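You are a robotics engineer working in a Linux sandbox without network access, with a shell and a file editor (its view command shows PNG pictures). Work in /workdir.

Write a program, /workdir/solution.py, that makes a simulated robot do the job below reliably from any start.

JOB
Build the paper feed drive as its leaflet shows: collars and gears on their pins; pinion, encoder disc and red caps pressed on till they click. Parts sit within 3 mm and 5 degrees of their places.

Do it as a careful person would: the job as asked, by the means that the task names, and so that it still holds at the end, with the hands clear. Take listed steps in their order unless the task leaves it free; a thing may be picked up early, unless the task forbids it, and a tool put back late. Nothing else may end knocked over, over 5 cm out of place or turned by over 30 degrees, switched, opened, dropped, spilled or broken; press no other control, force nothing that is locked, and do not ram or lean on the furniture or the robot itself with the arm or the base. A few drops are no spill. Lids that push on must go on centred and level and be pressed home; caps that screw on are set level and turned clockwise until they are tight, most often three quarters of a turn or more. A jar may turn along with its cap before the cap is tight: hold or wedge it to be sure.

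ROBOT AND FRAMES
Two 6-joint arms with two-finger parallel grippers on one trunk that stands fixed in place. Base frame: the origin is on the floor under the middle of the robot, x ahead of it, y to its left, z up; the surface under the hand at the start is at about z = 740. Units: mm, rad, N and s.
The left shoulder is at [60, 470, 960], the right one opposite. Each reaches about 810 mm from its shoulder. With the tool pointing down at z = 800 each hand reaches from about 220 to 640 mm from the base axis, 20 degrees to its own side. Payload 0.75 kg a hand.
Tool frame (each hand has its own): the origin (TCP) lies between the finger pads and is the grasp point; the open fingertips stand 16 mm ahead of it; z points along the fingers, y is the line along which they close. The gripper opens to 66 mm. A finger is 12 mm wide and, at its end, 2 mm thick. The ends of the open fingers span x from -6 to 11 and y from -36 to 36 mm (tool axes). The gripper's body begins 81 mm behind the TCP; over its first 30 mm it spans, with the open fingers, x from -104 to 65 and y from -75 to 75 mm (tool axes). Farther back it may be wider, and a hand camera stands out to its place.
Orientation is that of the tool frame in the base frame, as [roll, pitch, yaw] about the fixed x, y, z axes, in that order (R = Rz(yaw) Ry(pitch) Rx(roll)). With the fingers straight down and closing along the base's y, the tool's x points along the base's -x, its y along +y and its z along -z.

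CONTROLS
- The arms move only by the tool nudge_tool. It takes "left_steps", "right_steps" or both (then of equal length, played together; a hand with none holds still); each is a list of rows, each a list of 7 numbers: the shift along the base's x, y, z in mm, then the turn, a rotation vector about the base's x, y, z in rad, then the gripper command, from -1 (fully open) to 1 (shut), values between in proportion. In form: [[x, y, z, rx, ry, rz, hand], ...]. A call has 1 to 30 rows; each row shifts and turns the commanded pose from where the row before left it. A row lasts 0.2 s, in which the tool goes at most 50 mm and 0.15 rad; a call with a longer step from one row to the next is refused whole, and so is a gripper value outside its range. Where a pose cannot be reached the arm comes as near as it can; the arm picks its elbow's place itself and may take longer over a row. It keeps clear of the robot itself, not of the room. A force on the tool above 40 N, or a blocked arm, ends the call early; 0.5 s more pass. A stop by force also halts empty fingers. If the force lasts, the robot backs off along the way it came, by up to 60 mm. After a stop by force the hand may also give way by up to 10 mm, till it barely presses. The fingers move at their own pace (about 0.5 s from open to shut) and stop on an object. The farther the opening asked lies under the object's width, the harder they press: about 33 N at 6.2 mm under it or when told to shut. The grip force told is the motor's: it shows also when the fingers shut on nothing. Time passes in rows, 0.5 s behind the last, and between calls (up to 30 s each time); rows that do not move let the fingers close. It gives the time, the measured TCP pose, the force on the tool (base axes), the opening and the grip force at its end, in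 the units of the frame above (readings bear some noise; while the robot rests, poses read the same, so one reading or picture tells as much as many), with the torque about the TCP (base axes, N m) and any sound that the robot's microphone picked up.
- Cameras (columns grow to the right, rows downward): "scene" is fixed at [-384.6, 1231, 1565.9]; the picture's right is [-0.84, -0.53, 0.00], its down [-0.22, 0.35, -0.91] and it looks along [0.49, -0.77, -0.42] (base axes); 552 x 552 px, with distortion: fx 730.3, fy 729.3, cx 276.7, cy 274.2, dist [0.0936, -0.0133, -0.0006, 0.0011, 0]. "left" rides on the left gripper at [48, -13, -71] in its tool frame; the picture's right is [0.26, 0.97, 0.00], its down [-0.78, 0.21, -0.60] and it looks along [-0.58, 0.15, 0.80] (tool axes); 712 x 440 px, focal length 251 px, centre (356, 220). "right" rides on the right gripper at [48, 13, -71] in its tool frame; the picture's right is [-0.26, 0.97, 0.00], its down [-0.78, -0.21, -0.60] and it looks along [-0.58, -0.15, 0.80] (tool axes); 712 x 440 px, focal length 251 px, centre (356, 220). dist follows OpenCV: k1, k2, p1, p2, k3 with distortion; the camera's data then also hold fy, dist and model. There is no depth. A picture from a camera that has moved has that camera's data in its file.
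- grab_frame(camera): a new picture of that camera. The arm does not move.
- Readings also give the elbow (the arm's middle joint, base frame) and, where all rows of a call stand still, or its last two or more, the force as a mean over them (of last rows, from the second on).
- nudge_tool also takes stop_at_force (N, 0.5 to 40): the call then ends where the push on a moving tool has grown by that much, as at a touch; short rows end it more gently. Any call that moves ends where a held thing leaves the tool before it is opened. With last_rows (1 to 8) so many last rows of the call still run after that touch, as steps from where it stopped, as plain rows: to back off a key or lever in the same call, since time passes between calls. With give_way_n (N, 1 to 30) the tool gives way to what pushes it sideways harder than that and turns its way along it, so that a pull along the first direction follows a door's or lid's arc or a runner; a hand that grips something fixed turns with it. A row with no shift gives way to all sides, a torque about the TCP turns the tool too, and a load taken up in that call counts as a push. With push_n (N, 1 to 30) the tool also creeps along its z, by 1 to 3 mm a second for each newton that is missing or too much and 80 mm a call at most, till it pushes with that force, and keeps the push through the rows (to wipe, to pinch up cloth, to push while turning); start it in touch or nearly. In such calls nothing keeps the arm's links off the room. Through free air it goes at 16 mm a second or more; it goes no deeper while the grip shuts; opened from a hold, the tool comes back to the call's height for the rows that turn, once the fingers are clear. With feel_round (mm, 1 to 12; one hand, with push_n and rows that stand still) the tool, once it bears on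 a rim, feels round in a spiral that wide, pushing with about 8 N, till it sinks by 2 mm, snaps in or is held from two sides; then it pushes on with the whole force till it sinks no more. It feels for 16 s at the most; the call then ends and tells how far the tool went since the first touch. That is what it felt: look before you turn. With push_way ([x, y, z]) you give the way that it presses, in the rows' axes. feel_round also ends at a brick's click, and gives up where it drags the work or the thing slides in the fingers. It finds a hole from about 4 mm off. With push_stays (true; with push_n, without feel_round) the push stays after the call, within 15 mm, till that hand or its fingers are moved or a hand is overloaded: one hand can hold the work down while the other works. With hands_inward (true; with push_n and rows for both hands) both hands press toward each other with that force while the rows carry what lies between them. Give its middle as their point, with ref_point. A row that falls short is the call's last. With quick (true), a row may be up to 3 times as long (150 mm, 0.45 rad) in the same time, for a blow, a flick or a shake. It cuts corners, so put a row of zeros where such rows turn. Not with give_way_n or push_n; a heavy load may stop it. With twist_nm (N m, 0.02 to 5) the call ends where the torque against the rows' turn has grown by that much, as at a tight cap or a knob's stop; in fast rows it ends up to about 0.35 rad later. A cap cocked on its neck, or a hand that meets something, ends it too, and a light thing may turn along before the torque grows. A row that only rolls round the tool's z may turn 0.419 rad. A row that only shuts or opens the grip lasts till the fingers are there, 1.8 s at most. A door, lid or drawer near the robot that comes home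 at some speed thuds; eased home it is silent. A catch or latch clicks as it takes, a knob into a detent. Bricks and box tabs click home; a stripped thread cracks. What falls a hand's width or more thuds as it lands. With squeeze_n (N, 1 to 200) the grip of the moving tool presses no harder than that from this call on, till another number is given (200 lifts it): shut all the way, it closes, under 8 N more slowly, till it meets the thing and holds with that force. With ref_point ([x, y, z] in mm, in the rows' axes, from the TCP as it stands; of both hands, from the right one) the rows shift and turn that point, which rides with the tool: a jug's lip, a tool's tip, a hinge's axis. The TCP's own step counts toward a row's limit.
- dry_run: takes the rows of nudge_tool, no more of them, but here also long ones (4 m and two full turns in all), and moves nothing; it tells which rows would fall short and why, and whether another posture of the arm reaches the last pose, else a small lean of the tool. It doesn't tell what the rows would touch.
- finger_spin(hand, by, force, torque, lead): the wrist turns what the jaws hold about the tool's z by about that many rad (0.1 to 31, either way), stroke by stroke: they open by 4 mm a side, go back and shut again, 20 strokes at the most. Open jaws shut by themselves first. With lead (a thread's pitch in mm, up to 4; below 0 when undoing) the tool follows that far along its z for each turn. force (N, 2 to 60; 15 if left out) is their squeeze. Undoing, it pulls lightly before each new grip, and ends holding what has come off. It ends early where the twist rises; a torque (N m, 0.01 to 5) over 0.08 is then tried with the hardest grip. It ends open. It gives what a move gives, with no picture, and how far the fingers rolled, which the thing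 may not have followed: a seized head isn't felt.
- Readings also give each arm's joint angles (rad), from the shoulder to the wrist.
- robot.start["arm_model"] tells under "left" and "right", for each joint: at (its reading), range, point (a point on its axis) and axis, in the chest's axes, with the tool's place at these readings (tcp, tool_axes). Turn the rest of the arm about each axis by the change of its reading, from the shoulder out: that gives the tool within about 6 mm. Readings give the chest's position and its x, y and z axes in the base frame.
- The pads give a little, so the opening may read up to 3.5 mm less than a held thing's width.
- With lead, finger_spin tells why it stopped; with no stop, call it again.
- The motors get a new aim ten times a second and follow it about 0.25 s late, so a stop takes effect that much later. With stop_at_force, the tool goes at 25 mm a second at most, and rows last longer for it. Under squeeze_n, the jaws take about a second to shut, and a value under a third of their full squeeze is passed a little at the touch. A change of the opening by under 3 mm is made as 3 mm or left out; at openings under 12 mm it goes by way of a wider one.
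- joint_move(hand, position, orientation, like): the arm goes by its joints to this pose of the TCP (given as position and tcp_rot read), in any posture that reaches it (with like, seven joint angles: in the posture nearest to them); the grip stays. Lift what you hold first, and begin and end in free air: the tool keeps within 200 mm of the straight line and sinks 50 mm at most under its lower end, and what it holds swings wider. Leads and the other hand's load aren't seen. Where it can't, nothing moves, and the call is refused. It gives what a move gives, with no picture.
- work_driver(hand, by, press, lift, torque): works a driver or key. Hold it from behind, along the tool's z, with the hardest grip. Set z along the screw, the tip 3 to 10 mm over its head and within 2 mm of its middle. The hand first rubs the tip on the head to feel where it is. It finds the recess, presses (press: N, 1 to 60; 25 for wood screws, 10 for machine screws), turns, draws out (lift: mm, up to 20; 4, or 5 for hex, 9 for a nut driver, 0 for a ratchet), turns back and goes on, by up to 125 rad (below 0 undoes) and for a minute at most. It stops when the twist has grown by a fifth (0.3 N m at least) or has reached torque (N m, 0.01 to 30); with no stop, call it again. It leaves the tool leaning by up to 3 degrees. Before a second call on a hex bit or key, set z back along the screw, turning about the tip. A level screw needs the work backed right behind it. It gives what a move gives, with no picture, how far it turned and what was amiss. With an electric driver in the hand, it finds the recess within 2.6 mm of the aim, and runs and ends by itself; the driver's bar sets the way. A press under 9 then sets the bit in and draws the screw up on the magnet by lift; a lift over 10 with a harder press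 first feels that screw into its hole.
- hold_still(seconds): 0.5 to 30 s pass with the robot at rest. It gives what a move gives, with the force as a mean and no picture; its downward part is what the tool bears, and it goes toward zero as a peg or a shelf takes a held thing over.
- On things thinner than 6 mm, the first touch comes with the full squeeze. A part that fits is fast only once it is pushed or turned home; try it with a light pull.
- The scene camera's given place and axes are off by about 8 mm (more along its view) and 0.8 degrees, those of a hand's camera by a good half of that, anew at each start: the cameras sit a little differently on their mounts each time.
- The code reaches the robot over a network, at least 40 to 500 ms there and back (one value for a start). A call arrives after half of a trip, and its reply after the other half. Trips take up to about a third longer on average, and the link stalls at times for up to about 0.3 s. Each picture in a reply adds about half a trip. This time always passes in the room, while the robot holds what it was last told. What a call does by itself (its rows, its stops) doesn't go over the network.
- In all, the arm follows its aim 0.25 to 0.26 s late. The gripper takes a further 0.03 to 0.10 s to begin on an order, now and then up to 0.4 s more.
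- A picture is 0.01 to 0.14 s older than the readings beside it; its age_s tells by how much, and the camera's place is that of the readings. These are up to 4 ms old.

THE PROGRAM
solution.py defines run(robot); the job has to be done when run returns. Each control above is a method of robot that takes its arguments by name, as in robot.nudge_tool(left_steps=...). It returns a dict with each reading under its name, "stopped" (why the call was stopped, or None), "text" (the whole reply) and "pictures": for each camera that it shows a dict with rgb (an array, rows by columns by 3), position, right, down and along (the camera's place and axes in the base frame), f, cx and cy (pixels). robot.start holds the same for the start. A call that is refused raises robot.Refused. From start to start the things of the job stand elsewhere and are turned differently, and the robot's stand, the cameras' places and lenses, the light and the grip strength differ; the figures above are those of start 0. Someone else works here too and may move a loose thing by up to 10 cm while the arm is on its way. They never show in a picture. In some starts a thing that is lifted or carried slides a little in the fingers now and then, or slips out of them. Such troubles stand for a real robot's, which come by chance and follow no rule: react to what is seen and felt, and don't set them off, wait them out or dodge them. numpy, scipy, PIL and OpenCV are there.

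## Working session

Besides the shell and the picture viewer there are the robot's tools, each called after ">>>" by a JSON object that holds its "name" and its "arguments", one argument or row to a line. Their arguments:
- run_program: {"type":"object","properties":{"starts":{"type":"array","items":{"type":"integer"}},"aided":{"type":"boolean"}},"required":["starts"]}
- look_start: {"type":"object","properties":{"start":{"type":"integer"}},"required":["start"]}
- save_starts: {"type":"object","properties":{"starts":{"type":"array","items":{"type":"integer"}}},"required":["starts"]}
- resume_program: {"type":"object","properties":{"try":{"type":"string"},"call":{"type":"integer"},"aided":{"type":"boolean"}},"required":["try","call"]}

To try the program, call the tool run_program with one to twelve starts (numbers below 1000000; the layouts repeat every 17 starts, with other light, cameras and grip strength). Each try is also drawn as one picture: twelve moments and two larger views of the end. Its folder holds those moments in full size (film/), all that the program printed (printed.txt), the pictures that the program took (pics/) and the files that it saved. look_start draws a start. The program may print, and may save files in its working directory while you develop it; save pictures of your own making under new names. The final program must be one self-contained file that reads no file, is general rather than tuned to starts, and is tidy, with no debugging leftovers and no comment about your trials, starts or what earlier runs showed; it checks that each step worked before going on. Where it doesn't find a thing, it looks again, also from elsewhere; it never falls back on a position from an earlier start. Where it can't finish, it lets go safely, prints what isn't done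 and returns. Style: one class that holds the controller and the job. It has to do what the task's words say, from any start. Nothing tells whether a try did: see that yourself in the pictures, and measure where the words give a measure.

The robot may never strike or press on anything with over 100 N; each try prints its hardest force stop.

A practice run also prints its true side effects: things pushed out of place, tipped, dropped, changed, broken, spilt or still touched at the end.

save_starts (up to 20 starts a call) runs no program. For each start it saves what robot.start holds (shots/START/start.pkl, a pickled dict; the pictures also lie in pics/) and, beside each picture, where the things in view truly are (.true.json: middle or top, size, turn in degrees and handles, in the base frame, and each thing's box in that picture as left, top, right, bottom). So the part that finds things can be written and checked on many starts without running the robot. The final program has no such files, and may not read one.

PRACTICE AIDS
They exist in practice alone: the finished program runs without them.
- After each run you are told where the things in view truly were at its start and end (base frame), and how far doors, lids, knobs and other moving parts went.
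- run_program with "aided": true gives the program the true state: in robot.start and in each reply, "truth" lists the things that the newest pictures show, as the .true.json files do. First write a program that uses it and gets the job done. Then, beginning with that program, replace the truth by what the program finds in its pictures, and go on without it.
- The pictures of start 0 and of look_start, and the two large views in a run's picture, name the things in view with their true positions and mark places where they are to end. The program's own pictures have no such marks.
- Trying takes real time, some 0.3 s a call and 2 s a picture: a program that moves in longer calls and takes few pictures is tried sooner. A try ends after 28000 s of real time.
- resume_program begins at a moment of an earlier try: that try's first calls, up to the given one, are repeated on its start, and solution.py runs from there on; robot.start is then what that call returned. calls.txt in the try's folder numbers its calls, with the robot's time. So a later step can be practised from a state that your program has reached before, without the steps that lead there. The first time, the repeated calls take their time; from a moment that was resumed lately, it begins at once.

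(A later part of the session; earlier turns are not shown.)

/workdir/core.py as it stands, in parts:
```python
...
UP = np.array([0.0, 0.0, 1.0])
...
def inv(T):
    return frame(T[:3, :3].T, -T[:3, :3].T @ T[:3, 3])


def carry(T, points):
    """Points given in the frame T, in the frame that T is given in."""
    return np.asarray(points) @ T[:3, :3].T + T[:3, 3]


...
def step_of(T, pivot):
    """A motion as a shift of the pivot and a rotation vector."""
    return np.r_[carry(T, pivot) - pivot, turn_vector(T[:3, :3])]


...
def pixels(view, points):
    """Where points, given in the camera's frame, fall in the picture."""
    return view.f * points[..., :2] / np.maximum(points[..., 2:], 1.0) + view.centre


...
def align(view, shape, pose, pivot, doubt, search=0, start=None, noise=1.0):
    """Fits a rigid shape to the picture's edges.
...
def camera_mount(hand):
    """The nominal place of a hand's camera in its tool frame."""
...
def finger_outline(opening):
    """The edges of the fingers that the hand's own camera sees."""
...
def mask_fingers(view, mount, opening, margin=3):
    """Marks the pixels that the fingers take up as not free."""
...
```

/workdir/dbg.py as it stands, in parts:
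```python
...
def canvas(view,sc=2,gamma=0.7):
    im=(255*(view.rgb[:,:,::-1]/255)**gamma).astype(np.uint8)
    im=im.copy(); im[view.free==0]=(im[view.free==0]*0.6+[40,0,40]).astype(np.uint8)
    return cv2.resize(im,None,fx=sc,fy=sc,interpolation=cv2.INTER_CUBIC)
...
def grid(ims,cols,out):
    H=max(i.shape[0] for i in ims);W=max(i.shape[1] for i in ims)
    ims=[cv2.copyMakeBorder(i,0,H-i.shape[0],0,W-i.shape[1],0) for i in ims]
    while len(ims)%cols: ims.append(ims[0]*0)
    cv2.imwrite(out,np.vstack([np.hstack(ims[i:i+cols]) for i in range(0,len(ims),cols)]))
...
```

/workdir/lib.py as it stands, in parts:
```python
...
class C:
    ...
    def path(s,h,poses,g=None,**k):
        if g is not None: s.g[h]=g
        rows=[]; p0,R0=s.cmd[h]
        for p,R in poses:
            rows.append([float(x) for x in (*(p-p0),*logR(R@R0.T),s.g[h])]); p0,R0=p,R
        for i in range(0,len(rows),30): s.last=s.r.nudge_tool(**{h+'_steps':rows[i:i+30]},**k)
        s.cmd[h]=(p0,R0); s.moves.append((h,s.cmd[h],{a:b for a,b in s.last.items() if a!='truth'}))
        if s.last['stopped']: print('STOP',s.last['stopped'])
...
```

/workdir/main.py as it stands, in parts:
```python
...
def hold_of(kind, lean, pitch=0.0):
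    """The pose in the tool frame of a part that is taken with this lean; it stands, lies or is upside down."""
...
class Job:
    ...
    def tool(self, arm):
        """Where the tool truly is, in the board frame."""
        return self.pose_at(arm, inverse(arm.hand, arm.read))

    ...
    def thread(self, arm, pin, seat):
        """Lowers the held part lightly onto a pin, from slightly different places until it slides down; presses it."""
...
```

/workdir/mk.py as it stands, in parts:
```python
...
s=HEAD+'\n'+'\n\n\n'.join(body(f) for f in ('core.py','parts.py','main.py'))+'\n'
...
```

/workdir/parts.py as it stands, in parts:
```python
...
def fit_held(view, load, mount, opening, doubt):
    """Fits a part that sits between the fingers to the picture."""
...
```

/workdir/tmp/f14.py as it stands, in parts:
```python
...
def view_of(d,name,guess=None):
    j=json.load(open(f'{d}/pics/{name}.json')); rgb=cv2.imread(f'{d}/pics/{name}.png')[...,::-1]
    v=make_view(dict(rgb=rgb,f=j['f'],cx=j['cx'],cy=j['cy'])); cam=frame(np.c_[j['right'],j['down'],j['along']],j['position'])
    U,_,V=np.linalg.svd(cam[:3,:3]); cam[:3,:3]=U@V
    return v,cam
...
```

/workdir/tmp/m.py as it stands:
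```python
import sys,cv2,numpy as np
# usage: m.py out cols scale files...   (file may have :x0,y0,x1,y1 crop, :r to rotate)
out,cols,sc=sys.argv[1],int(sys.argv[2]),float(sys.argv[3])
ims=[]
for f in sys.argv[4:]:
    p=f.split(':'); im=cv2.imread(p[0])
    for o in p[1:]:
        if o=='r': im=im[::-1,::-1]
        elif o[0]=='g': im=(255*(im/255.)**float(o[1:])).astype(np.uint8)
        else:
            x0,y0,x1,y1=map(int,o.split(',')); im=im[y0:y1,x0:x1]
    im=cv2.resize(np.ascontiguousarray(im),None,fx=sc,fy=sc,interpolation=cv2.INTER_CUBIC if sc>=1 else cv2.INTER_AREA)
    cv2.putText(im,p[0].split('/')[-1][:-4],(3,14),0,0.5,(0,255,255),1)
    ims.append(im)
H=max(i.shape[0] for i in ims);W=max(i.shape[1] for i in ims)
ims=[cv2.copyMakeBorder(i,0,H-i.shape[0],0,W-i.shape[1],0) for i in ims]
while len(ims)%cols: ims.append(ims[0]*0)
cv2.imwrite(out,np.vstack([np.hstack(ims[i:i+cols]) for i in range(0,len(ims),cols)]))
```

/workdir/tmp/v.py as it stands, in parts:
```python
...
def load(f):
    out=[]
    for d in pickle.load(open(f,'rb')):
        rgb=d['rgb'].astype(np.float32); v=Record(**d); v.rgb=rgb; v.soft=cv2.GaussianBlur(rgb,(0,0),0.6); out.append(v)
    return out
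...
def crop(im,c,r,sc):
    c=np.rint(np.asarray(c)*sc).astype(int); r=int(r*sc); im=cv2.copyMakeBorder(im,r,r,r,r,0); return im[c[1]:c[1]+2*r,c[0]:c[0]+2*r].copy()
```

>>> {"name": "run_program", "arguments": {
  "starts": [7014,7015,7016,7017,7018,7019,7020,7021,7022,7023,7024,7025]
}}

```text
start 7014: the program ran to its end; ended at 923 s after 528 calls; force stops 0; side effects: none; picture: runs/040_start7014/film.png
truly, at the start (base frame, mm): white gear middle [507.0, -155.0, 755.0], turned -90.0 degrees; black gear middle [384.0, -160.0, 755.0], turned -94.0 degrees; short collar middle [324.0, 313.0, 750.0], turned -151.0 degrees; cream gear middle [389.0, 214.0, 755.0], turned -91.0 degrees; tall collar middle [569.0, 299.0, 749.0], turned -14.0 degrees; orange gear middle [365.0, -262.0, 755.0], turned 74.0 degrees; grey gear middle [512.0, 285.0, 755.0], turned -90.0 degrees; short collar middle [336.0, 54.0, 750.0], turned 42.0 degrees; green gear middle [529.0, -238.0, 755.0], turned -120.0 degrees; tall collar middle [322.0, 151.0, 755.0], turned 40.0 degrees; motor pinion middle [389.0, -87.0, 755.0], turned 42.0 degrees; encoder disc middle [383.0, 25.0, 753.0], turned 78.0 degrees; retaining cap middle [413.0, 277.0, 752.0], turned -104.0 degrees; retaining cap middle [366.0, 147.0, 752.0], turned -91.0 degrees; retaining cap middle [332.0, -33.0, 752.0], turned 93.0 degrees; retaining cap middle [432.0, -247.0, 752.0], turned -11.0 degrees
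truly, at the end (base frame, mm): white gear middle [461.0, 48.0, 765.0], turned -57.0 degrees; black gear middle [479.0, 79.0, 774.0], turned -18.0 degrees; cream gear middle [467.0, 114.0, 783.0], turned -110.0 degrees; tall collar middle [467.0, 114.0, 765.0], turned -29.0 degrees; orange gear middle [464.0, -4.0, 765.0], turned 127.0 degrees; grey gear middle [478.0, -28.0, 774.0], turned -147.0 degrees; green gear middle [465.0, -63.0, 783.0], turned -87.0 degrees; tall collar middle [465.0, -63.0, 765.0], turned 157.0 degrees; encoder disc middle [474.0, 20.0, 781.0], turned 70.0 degrees; retaining cap middle [461.0, 48.0, 781.0], turned -156.0 degrees; retaining cap middle [480.0, 79.0, 790.0], turned -156.0 degrees; retaining cap middle [465.0, -63.0, 799.0], turned 64.0 degrees; retaining cap middle [477.0, -28.0, 790.0], turned 30.0 degrees; retaining cap middle [463.0, -4.0, 781.0], turned 56.0 degrees; retaining cap middle [467.0, 114.0, 799.0], turned -65.0 degrees; waste ink beaker middle [620.0, -415.0, 778.0], turned -90.0 degrees

start 7015: the program ran to its end; ended at 1256 s after 678 calls; force stops 0; side effects: none; picture: runs/040_start7015/film.png
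truly, at the start (base frame, mm): white gear middle [435.0, -151.0, 755.0], turned -136.0 degrees; black gear middle [528.0, -233.0, 755.0], turned -171.0 degrees; short collar middle [504.0, 154.0, 750.0], turned -15.0 degrees; cream gear middle [600.0, 160.0, 755.0], turned -90.0 degrees; tall collar middle [468.0, 344.0, 749.0], turned -142.0 degrees; orange gear middle [619.0, -316.0, 755.0], turned -131.0 degrees; grey gear middle [612.0, 235.0, 755.0], turned -90.0 degrees; short collar middle [435.0, 221.0, 750.0], turned -177.0 degrees; green gear middle [436.0, -300.0, 755.0], turned -172.0 degrees; tall collar middle [571.0, 231.0, 755.0], turned -10.0 degrees; motor pinion middle [478.0, 199.0, 755.0], turned 177.0 degrees; encoder disc middle [530.0, 198.0, 753.0], turned 23.0 degrees; retaining cap middle [498.0, -120.0, 752.0], turned 90.0 degrees; retaining cap middle [493.0, -15.0, 752.0], turned -179.0 degrees; retaining cap middle [602.0, -263.0, 752.0], turned -92.0 degrees; retaining cap middle [420.0, -39.0, 752.0], turned -100.0 degrees
truly, at the end (base frame, mm): white gear middle [561.0, -3.0, 765.0], turned -111.0 degrees; black gear middle [579.0, 29.0, 774.0], turned -177.0 degrees; cream gear middle [566.0, 64.0, 783.0], turned -114.0 degrees; tall collar middle [564.0, -113.0, 765.0], turned 135.0 degrees; orange gear middle [563.0, -54.0, 765.0], turned -91.0 degrees; grey gear middle [577.0, -78.0, 774.0], turned -71.0 degrees; green gear middle [565.0, -113.0, 783.0], turned -134.0 degrees; tall collar middle [566.0, 64.0, 765.0], turned -46.0 degrees; encoder disc middle [574.0, -30.0, 781.0], turned 32.0 degrees; retaining cap middle [565.0, -113.0, 799.0], turned 100.0 degrees; retaining cap middle [563.0, -54.0, 781.0], turned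 -179.0 degrees; retaining cap middle [577.0, -78.0, 790.0], turned -65.0 degrees; retaining cap middle [567.0, 64.0, 799.0], turned -120.0 degrees; retaining cap middle [561.0, -2.0, 781.0], turned -124.0 degrees; retaining cap middle [579.0, 29.0, 790.0], turned -3.0 degrees; waste ink beaker middle [720.0, -465.0, 778.0], turned -90.0 degrees
the retaining cap slipped out of the fingers

start 7016: the program ran to its end; ended at 936 s after 529 calls; force stops 0; side effects: none; picture: runs/040_start7016/film.png
truly, at the start (base frame, mm): white gear middle [607.0, -105.0, 755.0], turned -90.0 degrees; black gear middle [514.0, -127.0, 755.0], turned 5.0 degrees; short collar middle [419.0, 315.0, 750.0], turned -97.0 degrees; cream gear middle [600.0, 260.0, 755.0], turned -90.0 degrees; tall collar middle [502.0, 391.0, 749.0], turned 87.0 degrees; orange gear middle [458.0, -17.0, 755.0], turned 23.0 degrees; grey gear middle [612.0, 335.0, 755.0], turned -90.0 degrees; short collar middle [482.0, 361.0, 750.0], turned 37.0 degrees; green gear middle [624.0, -200.0, 755.0], turned -136.0 degrees; tall collar middle [478.0, 313.0, 755.0], turned -64.0 degrees; motor pinion middle [467.0, 119.0, 755.0], turned -33.0 degrees; encoder disc middle [443.0, 236.0, 753.0], turned 129.0 degrees; retaining cap middle [464.0, 32.0, 752.0], turned -148.0 degrees; retaining cap middle [420.0, 98.0, 752.0], turned -46.0 degrees; retaining cap middle [600.0, 395.0, 746.0], turned 63.0 degrees; retaining cap middle [496.0, 34.0, 752.0], turned 175.0 degrees
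truly, at the end (base frame, mm): white gear middle [562.0, 98.0, 765.0], turned -59.0 degrees; black gear middle [580.0, 130.0, 774.0], turned 40.0 degrees; cream gear middle [567.0, 165.0, 783.0], turned -100.0 degrees; tall collar middle [567.0, 164.0, 765.0], turned -8.0 degrees; orange gear middle [563.0, 47.0, 765.0], turned 33.0 degrees; grey gear middle [577.0, 22.0, 774.0], turned -139.0 degrees; green gear middle [565.0, -12.0, 783.0], turned -108.0 degrees; tall collar middle [565.0, -12.0, 765.0], turned -117.0 degrees; motor pinion middle [574.0, 71.0, 765.0], turned -74.0 degrees; encoder disc middle [574.0, 71.0, 781.0], turned 85.0 degrees; retaining cap middle [563.0, 47.0, 781.0], turned -150.0 degrees; retaining cap middle [580.0, 130.0, 790.0], turned -54.0 degrees; retaining cap middle [567.0, 165.0, 799.0], turned -37.0 degrees; retaining cap middle [561.0, 98.0, 781.0], turned 180.0 degrees; retaining cap middle [565.0, -12.0, 799.0], turned 133.0 degrees; retaining cap middle [577.0, 22.0, 790.0], turned 11.0 degrees

start 7017: the program ran to its end; ended at 976 s after 448 calls; force stops 0; side effects: none; picture: runs/040_start7017/film.png
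truly, at the start (base frame, mm): white gear middle [313.0, -77.0, 755.0], turned -92.0 degrees; black gear middle [370.0, -160.0, 755.0], turned -90.0 degrees; short collar middle [411.0, 308.0, 750.0], turned 158.0 degrees; cream gear middle [450.0, 210.0, 755.0], turned -90.0 degrees; tall collar middle [517.0, 257.0, 749.0], turned 47.0 degrees; orange gear middle [289.0, -176.0, 755.0], turned -62.0 degrees; grey gear middle [462.0, 285.0, 755.0], turned -90.0 degrees; short collar middle [289.0, 303.0, 750.0], turned -133.0 degrees; green gear middle [457.0, -238.0, 755.0], turned -90.0 degrees; tall collar middle [346.0, 64.0, 755.0], turned -137.0 degrees; motor pinion middle [372.0, 190.0, 755.0], turned -90.0 degrees; encoder disc middle [300.0, 220.0, 753.0], turned 96.0 degrees; retaining cap middle [291.0, 175.0, 752.0], turned 29.0 degrees; retaining cap middle [327.0, 150.0, 752.0], turned 162.0 degrees; retaining cap middle [279.0, 337.0, 746.0], turned -109.0 degrees; retaining cap middle [336.0, -253.0, 752.0], turned 50.0 degrees
truly, at the end (base frame, mm): white gear middle [412.0, 48.0, 765.0], turned -3.0 degrees; black gear middle [430.0, 79.0, 774.0], turned -11.0 degrees; cream gear middle [417.0, 114.0, 783.0], turned -108.0 degrees; orange gear middle [413.0, -3.0, 765.0], turned 43.0 degrees; grey gear middle [427.0, -28.0, 774.0], turned -141.0 degrees; green gear middle [415.0, -62.0, 783.0], turned -48.0 degrees; encoder disc middle [424.0, 20.0, 781.0], turned -28.0 degrees; retaining cap middle [415.0, -62.0, 799.0], turned -31.0 degrees; retaining cap middle [430.0, 80.0, 790.0], turned 86.0 degrees; retaining cap middle [417.0, 115.0, 799.0], turned 126.0 degrees; retaining cap middle [427.0, -28.0, 790.0], turned 138.0 degrees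; retaining cap middle [413.0, -3.0, 781.0], turned 35.0 degrees; retaining cap middle [411.0, 48.0, 781.0], turned -137.0 degrees; waste ink beaker middle [570.0, -415.0, 778.0], turned -90.0 degrees; spray bottle middle [555.0, 650.0, 875.0], turned -90.0 degrees; funnel middle [575.0, -215.0, 769.0], turned -70.0 degrees

start 7018: the program ran to its end; ended at 1017 s after 565 calls; force stops 0; side effects: none; picture: runs/040_start7018/film.png
truly, at the start (base frame, mm): white gear middle [609.0, -200.0, 755.0], turned 91.0 degrees; black gear middle [603.0, -113.0, 755.0], turned 76.0 degrees; short collar middle [476.0, 255.0, 750.0], turned 149.0 degrees; cream gear middle [525.0, 310.0, 755.0], turned 96.0 degrees; tall collar middle [551.0, 256.0, 755.0], turned -108.0 degrees; orange gear middle [538.0, -157.0, 755.0], turned -170.0 degrees; grey gear middle [612.0, 335.0, 755.0], turned -90.0 degrees; short collar middle [478.0, 104.0, 750.0], turned 49.0 degrees; green gear middle [442.0, -172.0, 755.0], turned -48.0 degrees; tall collar middle [429.0, 132.0, 755.0], turned 174.0 degrees; motor pinion middle [646.0, 397.0, 747.0], turned -40.0 degrees; encoder disc middle [431.0, 255.0, 753.0], turned -40.0 degrees; retaining cap middle [475.0, 209.0, 752.0], turned 19.0 degrees; retaining cap middle [430.0, 15.0, 752.0], turned -9.0 degrees; retaining cap middle [444.0, 336.0, 752.0], turned 78.0 degrees; retaining cap middle [434.0, -33.0, 752.0], turned -37.0 degrees
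truly, at the end (base frame, mm): white gear middle [561.0, 98.0, 765.0], turned 126.0 degrees; black gear middle [579.0, 130.0, 774.0], turned 114.0 degrees; cream gear middle [567.0, 165.0, 783.0], turned 70.0 degrees; tall collar middle [566.0, 165.0, 765.0], turned -123.0 degrees; orange gear middle [563.0, 46.0, 765.0], turned -146.0 degrees; grey gear middle [578.0, 22.0, 774.0], turned -138.0 degrees; green gear middle [565.0, -12.0, 783.0], turned -10.0 degrees; tall collar middle [565.0, -13.0, 765.0], turned 144.0 degrees; encoder disc middle [574.0, 71.0, 781.0], turned -88.0 degrees; retaining cap middle [565.0, -12.0, 799.0], turned -26.0 degrees; retaining cap middle [561.0, 98.0, 781.0], turned -5.0 degrees; retaining cap middle [567.0, 165.0, 799.0], turned 39.0 degrees; retaining cap middle [563.0, 47.0, 781.0], turned -34.0 degrees; retaining cap middle [577.0, 22.0, 790.0], turned -124.0 degrees; retaining cap middle [580.0, 130.0, 790.0], turned -163.0 degrees; waste ink beaker middle [720.0, -365.0, 778.0], turned -90.0 degrees

start 7019: the program ran to its end; ended at 937 s after 444 calls; force stops 0; side effects: none; picture: runs/040_start7019/film.png
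truly, at the start (base frame, mm): white gear middle [442.0, -147.0, 755.0], turned 171.0 degrees; black gear middle [313.0, -223.0, 755.0], turned 76.0 degrees; short collar middle [384.0, 253.0, 750.0], turned 157.0 degrees; cream gear middle [450.0, 210.0, 755.0], turned -90.0 degrees; tall collar middle [348.0, 318.0, 755.0], turned 135.0 degrees; orange gear middle [377.0, -245.0, 755.0], turned -90.0 degrees; grey gear middle [462.0, 285.0, 755.0], turned -90.0 degrees; short collar middle [278.0, 84.0, 750.0], turned 113.0 degrees; green gear middle [471.0, -261.0, 755.0], turned -81.0 degrees; tall collar middle [338.0, 28.0, 755.0], turned 95.0 degrees; motor pinion middle [285.0, 115.0, 755.0], turned 5.0 degrees; encoder disc middle [294.0, 276.0, 753.0], turned 60.0 degrees; retaining cap middle [417.0, 305.0, 752.0], turned 79.0 degrees; retaining cap middle [353.0, 187.0, 752.0], turned 38.0 degrees; retaining cap middle [297.0, -61.0, 752.0], turned -47.0 degrees; retaining cap middle [277.0, -4.0, 752.0], turned -51.0 degrees
truly, at the end (base frame, mm): white gear middle [411.0, 48.0, 765.0], turned -166.0 degrees; black gear middle [430.0, 80.0, 774.0], turned -168.0 degrees; cream gear middle [417.0, 115.0, 783.0], turned -109.0 degrees; tall collar middle [415.0, -62.0, 765.0], turned 26.0 degrees; orange gear middle [413.0, -4.0, 765.0], turned -51.0 degrees; grey gear middle [428.0, -28.0, 774.0], turned -148.0 degrees; green gear middle [415.0, -63.0, 783.0], turned -45.0 degrees; encoder disc middle [424.0, 20.0, 781.0], turned -64.0 degrees; retaining cap middle [413.0, -4.0, 781.0], turned 9.0 degrees; retaining cap middle [412.0, 48.0, 781.0], turned -33.0 degrees; retaining cap middle [430.0, 79.0, 790.0], turned 20.0 degrees; retaining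 cap middle [417.0, 115.0, 799.0], turned 96.0 degrees; retaining cap middle [427.0, -28.0, 790.0], turned 178.0 degrees; retaining cap middle [415.0, -62.0, 799.0], turned 90.0 degrees; waste ink beaker middle [570.0, -415.0, 778.0], turned -90.0 degrees; spray bottle middle [555.0, 650.0, 875.0], turned -90.0 degrees

start 7020: the program ran to its end; ended at 797 s after 436 calls; force stops 0; side effects: none; picture: runs/040_start7020/film.png
truly, at the start (base frame, mm): white gear middle [463.0, -149.0, 755.0], turned 98.0 degrees; black gear middle [305.0, -158.0, 755.0], turned -115.0 degrees; short collar middle [353.0, 382.0, 750.0], turned 24.0 degrees; cream gear middle [450.0, 310.0, 755.0], turned -90.0 degrees; tall collar middle [361.0, 442.0, 749.0], turned -71.0 degrees; orange gear middle [308.0, -39.0, 755.0], turned -66.0 degrees; grey gear middle [446.0, 403.0, 755.0], turned 17.0 degrees; short collar middle [280.0, 252.0, 750.0], turned 156.0 degrees; green gear middle [397.0, -92.0, 755.0], turned -7.0 degrees; tall collar middle [283.0, 394.0, 755.0], turned -38.0 degrees; motor pinion middle [277.0, 162.0, 755.0], turned -133.0 degrees; encoder disc middle [327.0, 284.0, 753.0], turned 114.0 degrees; retaining cap middle [270.0, 310.0, 752.0], turned -171.0 degrees; retaining cap middle [288.0, 56.0, 752.0], turned 75.0 degrees; retaining cap middle [269.0, 204.0, 752.0], turned -131.0 degrees; retaining cap middle [314.0, -91.0, 752.0], turned -50.0 degrees
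truly, at the end (base frame, mm): white gear middle [412.0, 148.0, 765.0], turned 142.0 degrees; black gear middle [430.0, 180.0, 774.0], turned -40.0 degrees; cream gear middle [417.0, 215.0, 783.0], turned -111.0 degrees; tall collar middle [417.0, 215.0, 765.0], turned -160.0 degrees; orange gear middle [413.0, 97.0, 765.0], turned -34.0 degrees; grey gear middle [427.0, 72.0, 774.0], turned -49.0 degrees; green gear middle [415.0, 38.0, 783.0], turned 11.0 degrees; tall collar middle [415.0, 38.0, 765.0], turned -143.0 degrees; motor pinion middle [424.0, 121.0, 765.0], turned 91.0 degrees; encoder disc middle [424.0, 121.0, 781.0], turned 45.0 degrees; retaining cap middle [415.0, 38.0, 799.0], turned -21.0 degrees; retaining cap middle [427.0, 72.0, 790.0], turned -19.0 degrees; retaining cap middle [417.0, 215.0, 799.0], turned 66.0 degrees; retaining cap middle [412.0, 148.0, 781.0], turned 1.0 degrees; retaining cap middle [413.0, 97.0, 781.0], turned 147.0 degrees; retaining cap middle [430.0, 180.0, 790.0], turned 82.0 degrees

start 7021: the program ran to its end; ended at 1045 s after 533 calls; force stops 0; side effects: none; picture: runs/040_start7021/film.png
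truly, at the start (base frame, mm): white gear middle [391.0, -246.0, 755.0], turned 90.0 degrees; black gear middle [466.0, -196.0, 755.0], turned 8.0 degrees; short collar middle [476.0, 147.0, 750.0], turned 32.0 degrees; cream gear middle [550.0, 160.0, 755.0], turned -90.0 degrees; tall collar middle [565.0, 290.0, 749.0], turned -122.0 degrees; orange gear middle [401.0, -157.0, 755.0], turned -95.0 degrees; grey gear middle [562.0, 235.0, 755.0], turned -90.0 degrees; short collar middle [407.0, 251.0, 750.0], turned -25.0 degrees; green gear middle [534.0, -292.0, 755.0], turned -18.0 degrees; tall collar middle [441.0, 178.0, 755.0], turned -19.0 degrees; motor pinion middle [511.0, 240.0, 755.0], turned 9.0 degrees; encoder disc middle [432.0, 100.0, 753.0], turned -83.0 degrees; retaining cap middle [542.0, -221.0, 752.0], turned 164.0 degrees; retaining cap middle [423.0, 216.0, 752.0], turned -16.0 degrees; retaining cap middle [467.0, 227.0, 752.0], turned -155.0 degrees; retaining cap middle [406.0, 164.0, 752.0], turned 38.0 degrees
truly, at the end (base frame, mm): white gear middle [512.0, -2.0, 765.0], turned 138.0 degrees; black gear middle [530.0, 29.0, 774.0], turned 50.0 degrees; cream gear middle [517.0, 64.0, 783.0], turned -100.0 degrees; tall collar middle [517.0, 64.0, 765.0], turned 134.0 degrees; orange gear middle [513.0, -54.0, 765.0], turned -73.0 degrees; grey gear middle [527.0, -79.0, 774.0], turned -177.0 degrees; green gear middle [515.0, -113.0, 783.0], turned 14.0 degrees; tall collar middle [515.0, -113.0, 765.0], turned -68.0 degrees; motor pinion middle [524.0, -30.0, 765.0], turned -72.0 degrees; encoder disc middle [524.0, -30.0, 781.0], turned -114.0 degrees; retaining cap middle [527.0, -79.0, 790.0], turned 179.0 degrees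; retaining cap middle [517.0, 64.0, 799.0], turned -48.0 degrees; retaining cap middle [530.0, 29.0, 790.0], turned 162.0 degrees; retaining cap middle [515.0, -113.0, 799.0], turned 2.0 degrees; retaining cap middle [511.0, -3.0, 781.0], turned 161.0 degrees; retaining cap middle [513.0, -54.0, 781.0], turned -178.0 degrees

start 7022: the program ran to its end; ended at 860 s after 484 calls; force stops 0; side effects: none; picture: runs/040_start7022/film.png
truly, at the start (base frame, mm): white gear middle [413.0, -242.0, 755.0], turned -151.0 degrees; black gear middle [537.0, -146.0, 755.0], turned -157.0 degrees; short collar middle [424.0, 289.0, 750.0], turned 28.0 degrees; cream gear middle [550.0, 210.0, 755.0], turned -90.0 degrees; tall collar middle [376.0, 57.0, 755.0], turned 80.0 degrees; orange gear middle [428.0, -177.0, 755.0], turned -91.0 degrees; grey gear middle [562.0, 285.0, 755.0], turned -90.0 degrees; short collar middle [392.0, 96.0, 750.0], turned 151.0 degrees; green gear middle [569.0, -245.0, 755.0], turned -59.0 degrees; tall collar middle [434.0, 345.0, 749.0], turned 168.0 degrees; motor pinion middle [376.0, 232.0, 755.0], turned -118.0 degrees; encoder disc middle [378.0, 294.0, 753.0], turned -128.0 degrees; retaining cap middle [439.0, 123.0, 752.0], turned -113.0 degrees; retaining cap middle [382.0, -121.0, 752.0], turned -170.0 degrees; retaining cap middle [421.0, 234.0, 752.0], turned 38.0 degrees; retaining cap middle [387.0, -10.0, 752.0], turned -73.0 degrees
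truly, at the end (base frame, mm): white gear middle [512.0, 48.0, 765.0], turned -112.0 degrees; black gear middle [530.0, 79.0, 774.0], turned -112.0 degrees; cream gear middle [516.0, 115.0, 783.0], turned -108.0 degrees; tall collar middle [515.0, -62.0, 765.0], turned 81.0 degrees; orange gear middle [513.0, -4.0, 765.0], turned -60.0 degrees; grey gear middle [527.0, -28.0, 774.0], turned -146.0 degrees; green gear middle [515.0, -62.0, 783.0], turned -34.0 degrees; tall collar middle [517.0, 114.0, 765.0], turned 66.0 degrees; motor pinion middle [524.0, 21.0, 765.0], turned -175.0 degrees; encoder disc middle [524.0, 21.0, 781.0], turned 171.0 degrees; retaining cap middle [515.0, -62.0, 799.0], turned -148.0 degrees; retaining cap middle [527.0, -28.0, 790.0], turned -138.0 degrees; retaining cap middle [517.0, 115.0, 799.0], turned 10.0 degrees; retaining cap middle [513.0, -3.0, 781.0], turned -77.0 degrees; retaining cap middle [511.0, 48.0, 781.0], turned -133.0 degrees; retaining cap middle [530.0, 80.0, 790.0], turned 100.0 degrees

start 7023: the program ran to its end; ended at 1026 s after 542 calls; force stops 0; side effects: none; picture: runs/040_start7023/film.png
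truly, at the start (base frame, mm): white gear middle [555.0, -173.0, 755.0], turned -167.0 degrees; black gear middle [461.0, -186.0, 755.0], turned 49.0 degrees; short collar middle [493.0, 86.0, 750.0], turned -31.0 degrees; cream gear middle [591.0, 209.0, 755.0], turned 134.0 degrees; tall collar middle [492.0, 231.0, 755.0], turned 52.0 degrees; orange gear middle [468.0, -265.0, 755.0], turned 66.0 degrees; grey gear middle [542.0, 291.0, 755.0], turned 127.0 degrees; short collar middle [454.0, 49.0, 750.0], turned -63.0 degrees; green gear middle [607.0, -238.0, 755.0], turned -90.0 degrees; tall collar middle [438.0, 140.0, 755.0], turned 85.0 degrees; motor pinion middle [420.0, 14.0, 755.0], turned -164.0 degrees; encoder disc middle [430.0, 254.0, 753.0], turned 141.0 degrees; retaining cap middle [430.0, -28.0, 752.0], turned 22.0 degrees; retaining cap middle [497.0, 135.0, 752.0], turned -113.0 degrees; retaining cap middle [423.0, 98.0, 752.0], turned 154.0 degrees; retaining cap middle [487.0, 41.0, 752.0], turned 81.0 degrees
truly, at the end (base frame, mm): white gear middle [561.0, 48.0, 765.0], turned -149.0 degrees; black gear middle [579.0, 79.0, 774.0], turned 96.0 degrees; cream gear middle [567.0, 115.0, 783.0], turned 125.0 degrees; tall collar middle [565.0, -63.0, 765.0], turned 14.0 degrees; orange gear middle [564.0, -4.0, 765.0], turned 103.0 degrees; grey gear middle [577.0, -28.0, 774.0], turned 125.0 degrees; green gear middle [565.0, -63.0, 783.0], turned -67.0 degrees; tall collar middle [567.0, 115.0, 765.0], turned 75.0 degrees; motor pinion middle [574.0, 20.0, 765.0], turned 142.0 degrees; encoder disc middle [574.0, 20.0, 781.0], turned 91.0 degrees; retaining cap middle [580.0, 79.0, 790.0], turned 21.0 degrees; retaining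 cap middle [577.0, -28.0, 790.0], turned -138.0 degrees; retaining cap middle [567.0, 114.0, 799.0], turned 146.0 degrees; retaining cap middle [563.0, -4.0, 781.0], turned 63.0 degrees; retaining cap middle [565.0, -63.0, 799.0], turned 49.0 degrees; retaining cap middle [561.0, 48.0, 781.0], turned -44.0 degrees

start 7024: the program ran to its end; ended at 1115 s after 534 calls; force stops 0; side effects: none; picture: runs/040_start7024/film.png
truly, at the start (base frame, mm): white gear middle [607.0, -105.0, 755.0], turned -90.0 degrees; black gear middle [520.0, -110.0, 755.0], turned -90.0 degrees; short collar middle [504.0, 361.0, 750.0], turned 16.0 degrees; cream gear middle [600.0, 260.0, 755.0], turned -90.0 degrees; tall collar middle [440.0, 315.0, 755.0], turned -161.0 degrees; orange gear middle [435.0, -123.0, 755.0], turned 33.0 degrees; grey gear middle [467.0, 241.0, 755.0], turned 79.0 degrees; short collar middle [499.0, 295.0, 750.0], turned 44.0 degrees; green gear middle [591.0, -185.0, 755.0], turned -63.0 degrees; tall collar middle [428.0, 357.0, 755.0], turned 12.0 degrees; motor pinion middle [641.0, 322.0, 755.0], turned 9.0 degrees; encoder disc middle [435.0, 130.0, 753.0], turned 3.0 degrees; retaining cap middle [530.0, 312.0, 752.0], turned 65.0 degrees; retaining cap middle [421.0, 279.0, 752.0], turned -179.0 degrees; retaining cap middle [429.0, 44.0, 752.0], turned 41.0 degrees; retaining cap middle [478.0, -227.0, 752.0], turned -156.0 degrees
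truly, at the end (base frame, mm): white gear middle [562.0, 98.0, 765.0], turned -57.0 degrees; black gear middle [580.0, 130.0, 774.0], turned -56.0 degrees; cream gear middle [567.0, 165.0, 783.0], turned -100.0 degrees; tall collar middle [565.0, -12.0, 765.0], turned 148.0 degrees; orange gear middle [563.0, 47.0, 765.0], turned 65.0 degrees; grey gear middle [577.0, 22.0, 774.0], turned 38.0 degrees; green gear middle [565.0, -13.0, 783.0], turned -27.0 degrees; tall collar middle [567.0, 165.0, 765.0], turned -50.0 degrees; encoder disc middle [574.0, 70.0, 781.0], turned -23.0 degrees; retaining cap middle [561.0, 98.0, 781.0], turned 29.0 degrees; retaining cap middle [580.0, 129.0, 790.0], turned 156.0 degrees; retaining cap middle [563.0, 46.0, 781.0], turned 38.0 degrees; retaining cap middle [565.0, -12.0, 799.0], turned -41.0 degrees; retaining cap middle [567.0, 165.0, 799.0], turned 63.0 degrees; retaining cap middle [577.0, 22.0, 790.0], turned -56.0 degrees; waste ink beaker middle [720.0, -365.0, 778.0], turned -90.0 degrees
the white gear is no longer where it was

start 7025: the program ran to its end; ended at 1014 s after 512 calls; force stops 0; side effects: none; picture: runs/040_start7025/film.png
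truly, at the start (base frame, mm): white gear middle [481.0, -139.0, 755.0], turned -176.0 degrees; black gear middle [520.0, -210.0, 755.0], turned -90.0 degrees; short collar middle [506.0, 196.0, 750.0], turned 33.0 degrees; cream gear middle [600.0, 160.0, 755.0], turned -90.0 degrees; tall collar middle [551.0, 250.0, 755.0], turned 180.0 degrees; orange gear middle [515.0, -284.0, 755.0], turned 64.0 degrees; grey gear middle [601.0, 249.0, 755.0], turned 178.0 degrees; short collar middle [426.0, 66.0, 750.0], turned 73.0 degrees; green gear middle [607.0, -288.0, 755.0], turned -90.0 degrees; tall collar middle [581.0, 209.0, 755.0], turned 174.0 degrees; motor pinion middle [469.0, 41.0, 755.0], turned 93.0 degrees; encoder disc middle [460.0, 107.0, 753.0], turned 170.0 degrees; retaining cap middle [543.0, 190.0, 752.0], turned -98.0 degrees; retaining cap middle [421.0, -209.0, 752.0], turned -171.0 degrees; retaining cap middle [445.0, 236.0, 752.0], turned -171.0 degrees; retaining cap middle [444.0, -54.0, 752.0], turned 88.0 degrees
truly, at the end (base frame, mm): white gear middle [562.0, -2.0, 765.0], turned -148.0 degrees; black gear middle [580.0, 29.0, 774.0], turned -92.0 degrees; cream gear middle [567.0, 64.0, 783.0], turned -114.0 degrees; tall collar middle [566.0, 64.0, 765.0], turned 144.0 degrees; orange gear middle [563.0, -54.0, 765.0], turned 111.0 degrees; grey gear middle [577.0, -78.0, 774.0], turned -160.0 degrees; green gear middle [565.0, -113.0, 783.0], turned -73.0 degrees; tall collar middle [565.0, -113.0, 765.0], turned 138.0 degrees; motor pinion middle [574.0, -30.0, 765.0], turned 139.0 degrees; encoder disc middle [574.0, -30.0, 781.0], turned 124.0 degrees; retaining cap middle [580.0, 29.0, 790.0], turned -127.0 degrees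; retaining cap middle [577.0, -79.0, 790.0], turned -148.0 degrees; retaining cap middle [567.0, 64.0, 799.0], turned 153.0 degrees; retaining cap middle [563.0, -54.0, 781.0], turned 95.0 degrees; retaining cap middle [561.0, -3.0, 781.0], turned -83.0 degrees; retaining cap middle [565.0, -113.0, 799.0], turned -28.0 degrees
```

```bash
cd /workdir && cmp solution.py old/final3.py && echo same; F=""; for d in runs/040_start*; do f=$(ls $d/pics/*.png | sort -V | tail -1); cp $f tmp/$(basename $d | cut -d_ -f2).png; F="$F tmp/$(basename $d | cut -d_ -f2).png:60,0,660,230"; done; python3 tmp/m.py tmp/a.png 3 0.8 $F; ls runs/040_start7015/pics/*.png | sort -V | xargs -n1 basename | sed 's/.png//; s/_left/l/; s/_right/r/' | tail -105 | tr '\n' ' '
```

```text
same
231l 233l 238l 240l 246l 250r 252r 256r 261r 273r 278l 280l 284l 286l 293l 296r 298r 303r 306r 318r 322l 324l 328l 330l 343l 345l 347l 351l 353l 359l 363r 365r 369r 372r 384r 387r 389r 393r 395r 402r 405l 407l 411l 416l 425l 429r 431r 436r 438r 449r 452l 454l 458l 461l 471l 474r 476r 480r 482r 496r 498r 500r 504r 506r 519r 522l 524l 528l 530l 545l 548r 550r 554r 556r 562r 568r 583r 585r 587r 594r 596r 610r 613l 615l 620l 622l 629l 634l 642l 650l 658l 666l 673l 675l 678l 682l 684l 690l 693r 695r 699r 703r 714r 717r 735r 
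```

View /workdir/tmp/a.png

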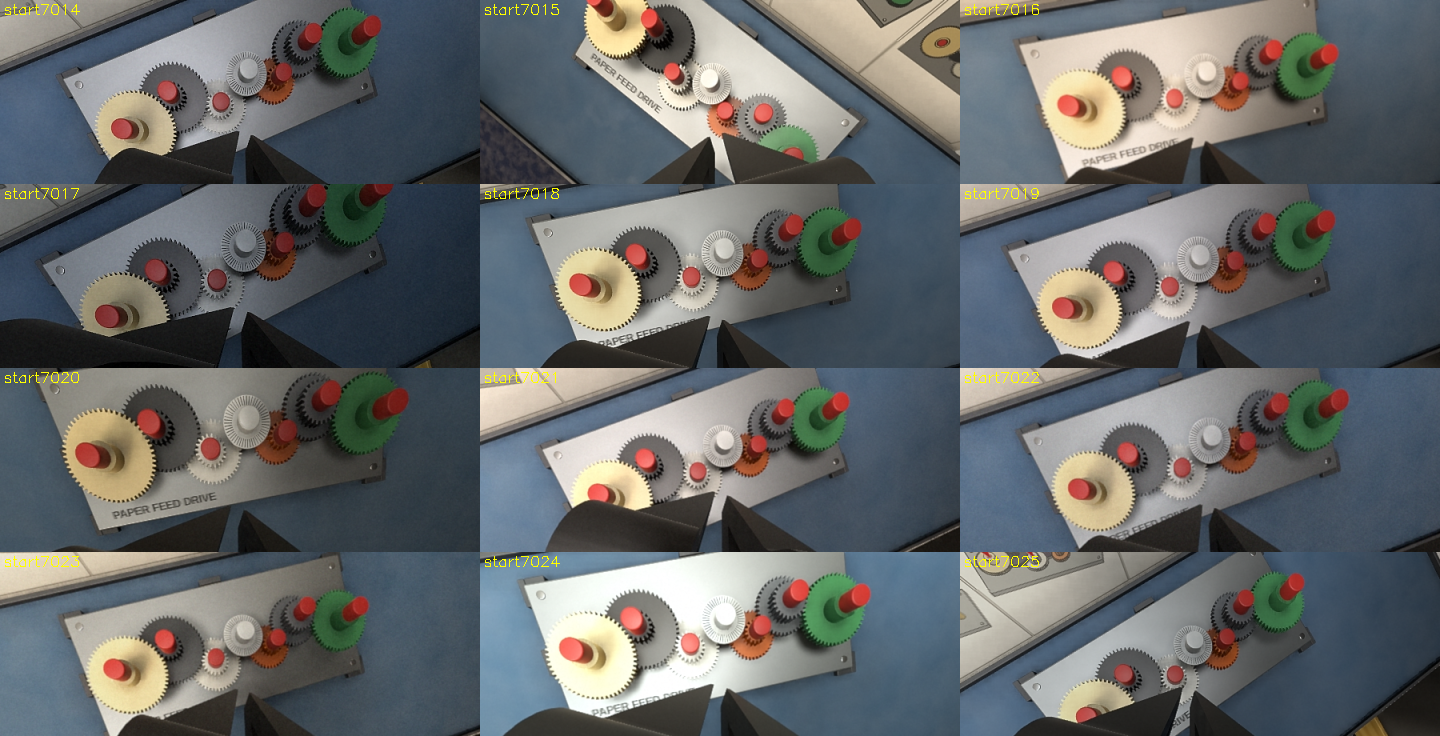

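```bash
cd /workdir && P=runs/040_start7015/pics; C=:230,60,490,240; F=""; for n in 615 620 622 629 634 642 650 658 666 673; do F="$F $P/${n}_left.png$C"; done; python3 tmp/m.py tmp/a.png 5 1.15 $F; python3 - <<'E'
import json,numpy as np
for n in (622,629,634,642,650,658,666):
    j=json.load(open(f'/workdir/runs/040_start7015/pics/{n}_left.json')); print(n,j['position'],j['along'])
E
sed -n 568,622p runs/040_start7015/calls.txt | awk '{printf "%s:%s:%s ", $1,$2,substr($4,1,1)}'
```

```text
622 [576.8, 85.7, 918.4] [-0.2127, -0.1519, -0.9652]
629 [574.6, 85.6, 909.1] [-0.2138, -0.1486, -0.9655]
634 [574.4, 86.7, 909.0] [-0.2158, -0.1474, -0.9653]
642 [574.7, 86.1, 901.2] [-0.2252, -0.1466, -0.9632]
650 [574.9, 86.6, 900.6] [-0.2172, -0.1454, -0.9653]
658 [572.7, 87.2, 903.1] [-0.2207, -0.1427, -0.9648]
666 [574.1, 87.3, 902.4] [-0.2207, -0.1461, -0.9643]
568:1043.0:n 569:1044.4:n 570:1045.8:n 571:1047.5:n 572:1049.2:n 573:1050.9:n 574:1051.0:g 575:1052.6:n 576:1054.4:n 577:1056.0:n 578:1057.7:n 579:1057.7:g 580:1059.4:n 581:1060.8:n 582:1062.1:n 583:1063.9:n 584:1065.5:n 585:1067.7:n 586:1068.0:g 587:1069.8:n 588:1071.4:n 589:1072.9:n 590:1074.6:n 591:1076.2:n 592:1077.8:n 593:1079.5:n 594:1079.6:g 595:1081.4:n 596:1083.1:n 597:1084.6:n 598:1086.0:n 599:1087.7:n 600:1089.3:n 601:1091.5:n 602:1091.6:g 603:1093.4:n 604:1094.9:n 605:1096.3:n 606:1097.7:n 607:1099.2:n 608:1100.8:n 609:1102.5:n 610:1102.6:g 611:1104.4:n 612:1106.0:n 613:1107.8:n 614:1109.1:n 615:1110.9:n 616:1113.7:n 617:1113.7:g 618:1117.9:n 619:1118.0:g 620:1120.0:n 621:1120.1:g 622:1121.9:n 
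```

View /workdir/tmp/a.png

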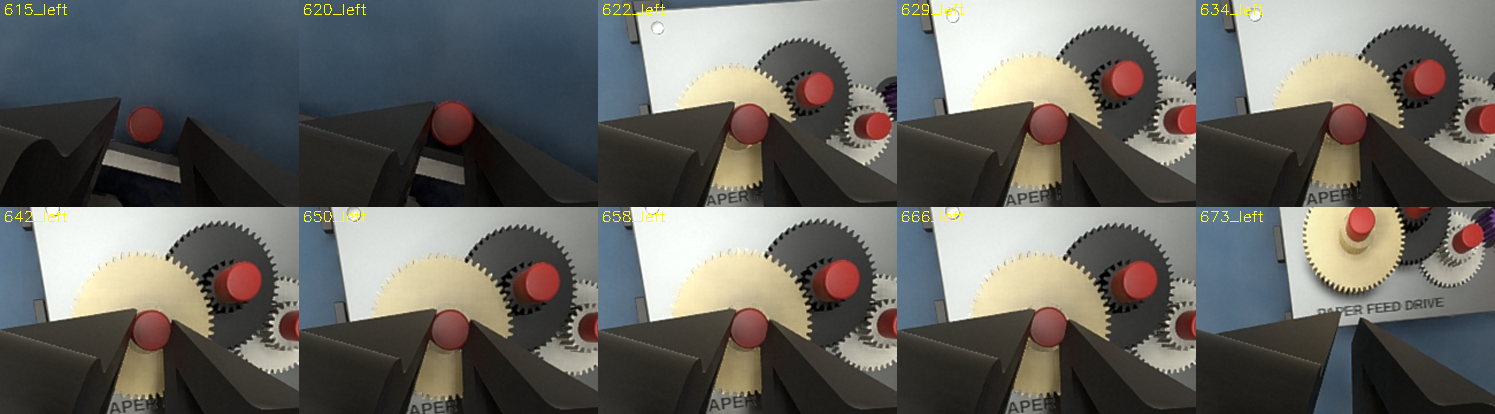

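```bash
cd /workdir
cat > tmp/f15.py <<'E'
import sys; sys.path.insert(0,'/workdir/tmp')
from f14 import *
d='runs/040_start7015'; hand='left'
v,cam=view_of(d,'000_left'); m=camera_mount(hand)
mount=inv(align(v,lambda eye:finger_outline(66.1),inv(m),m[:3,3],[4,4,4,.005,.005,.005],search=45).pose)
import main
ims=[]; load=None
for n in (528,530,620,622,629,634,642,650,658,666):
    v,cam=view_of(d,f'{n}_left'); mask_fingers(v,mount,11.6); tool=cam@inv(m)
    if n in (528,620):
        lean=np.arccos(-tool[2,2]); best=None
        for l in (.33,.47,.56,.63):
            L=Record(kind='retaining cap',pose=main.hold_of('retaining cap',l)); f=fit_held(v,L,mount,11.6,main.JUST_TAKEN)
            if best is None or abs(l-lean+.03)<best[0]: best=abs(l-lean+.03),mount@f.pose
        load=Record(kind='retaining cap',pose=best[1]); print('lean',lean)
    out=[]
    for doubt in (main.HELD,main.SLID,(3,1,6,.02,.12)):
        f=fit_held(v,load,mount,11.6,doubt); s=step_of(inv(load.pose)@mount@f.pose,UP*8.2); out.append(f'{f.support:.2f} {s[:3]} {np.degrees(s[4]):.1f}')
    print(n,' | '.join(out))
    if n in (620,622,634,642): ims.append(crop(canvas(v,6,.6),pixels(v,carry(inv(mount)@load.pose,UP*12)),32,6))
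grid(ims,4,'tmp/a.png')
E
python3 tmp/f15.py
```

```text
lean 0.4490155419989866
528 0.85 [ 0.01 -0.02 -0.03] 0.0 | 0.85 [ 0.03 -0.09 -0.59] 0.4 | 0.81 [-0.12  0.13  0.57] -0.1
530 0.95 [-0.17  0.18 -0.01] -0.0 | 0.95 [-0.15  0.15 -0.05] -0.2 | 0.91 [-0.15  0.15 -0.1 ] -0.1
lean 0.426241903180553
620 0.82 [0.06 0.02 0.02] 0.0 | 0.94 [0.04 0.11 0.53] 0.7 | 0.94 [0.06 0.17 0.82] 0.6
622 0.81 [-0.52  0.75 -0.06] -0.0 | 0.88 [-0.64  0.45 -1.78] -1.1 | 0.93 [-0.74  0.35 -2.66] -0.4
629 0.81 [-0.54  0.78 -0.05] -0.0 | 0.85 [-0.66  0.61 -1.43] -0.7 | 0.89 [-0.75  0.5  -2.43] -0.2
634 0.78 [-0.57  0.72 -0.06] -0.0 | 0.85 [-0.66  0.51 -1.42] -0.7 | 0.89 [-0.76  0.45 -2.48] -0.2
642 0.74 [-0.29  0.77 -0.06] -0.0 | 0.93 [-0.43  0.52 -2.  ] -1.1 | 0.92 [-0.57  0.42 -3.08] -0.5
650 0.62 [-0.3   0.51 -0.02] -0.0 | 0.70 [-0.32  0.58 -2.07] -0.9 | 0.81 [-0.43  0.49 -3.29] -0.4
658 0.50 [ 0.07  0.57 -0.03] 0.0 | 0.70 [ 0.11  0.46 -2.52] -1.0 | 0.70 [ 0.02  0.36 -3.69] -0.4
666 0.48 [ 0.34  0.54 -0.03] 0.0 | 0.69 [ 0.42  0.53 -2.89] -1.4 | 0.70 [ 0.31  0.38 -4.19] -0.5
```

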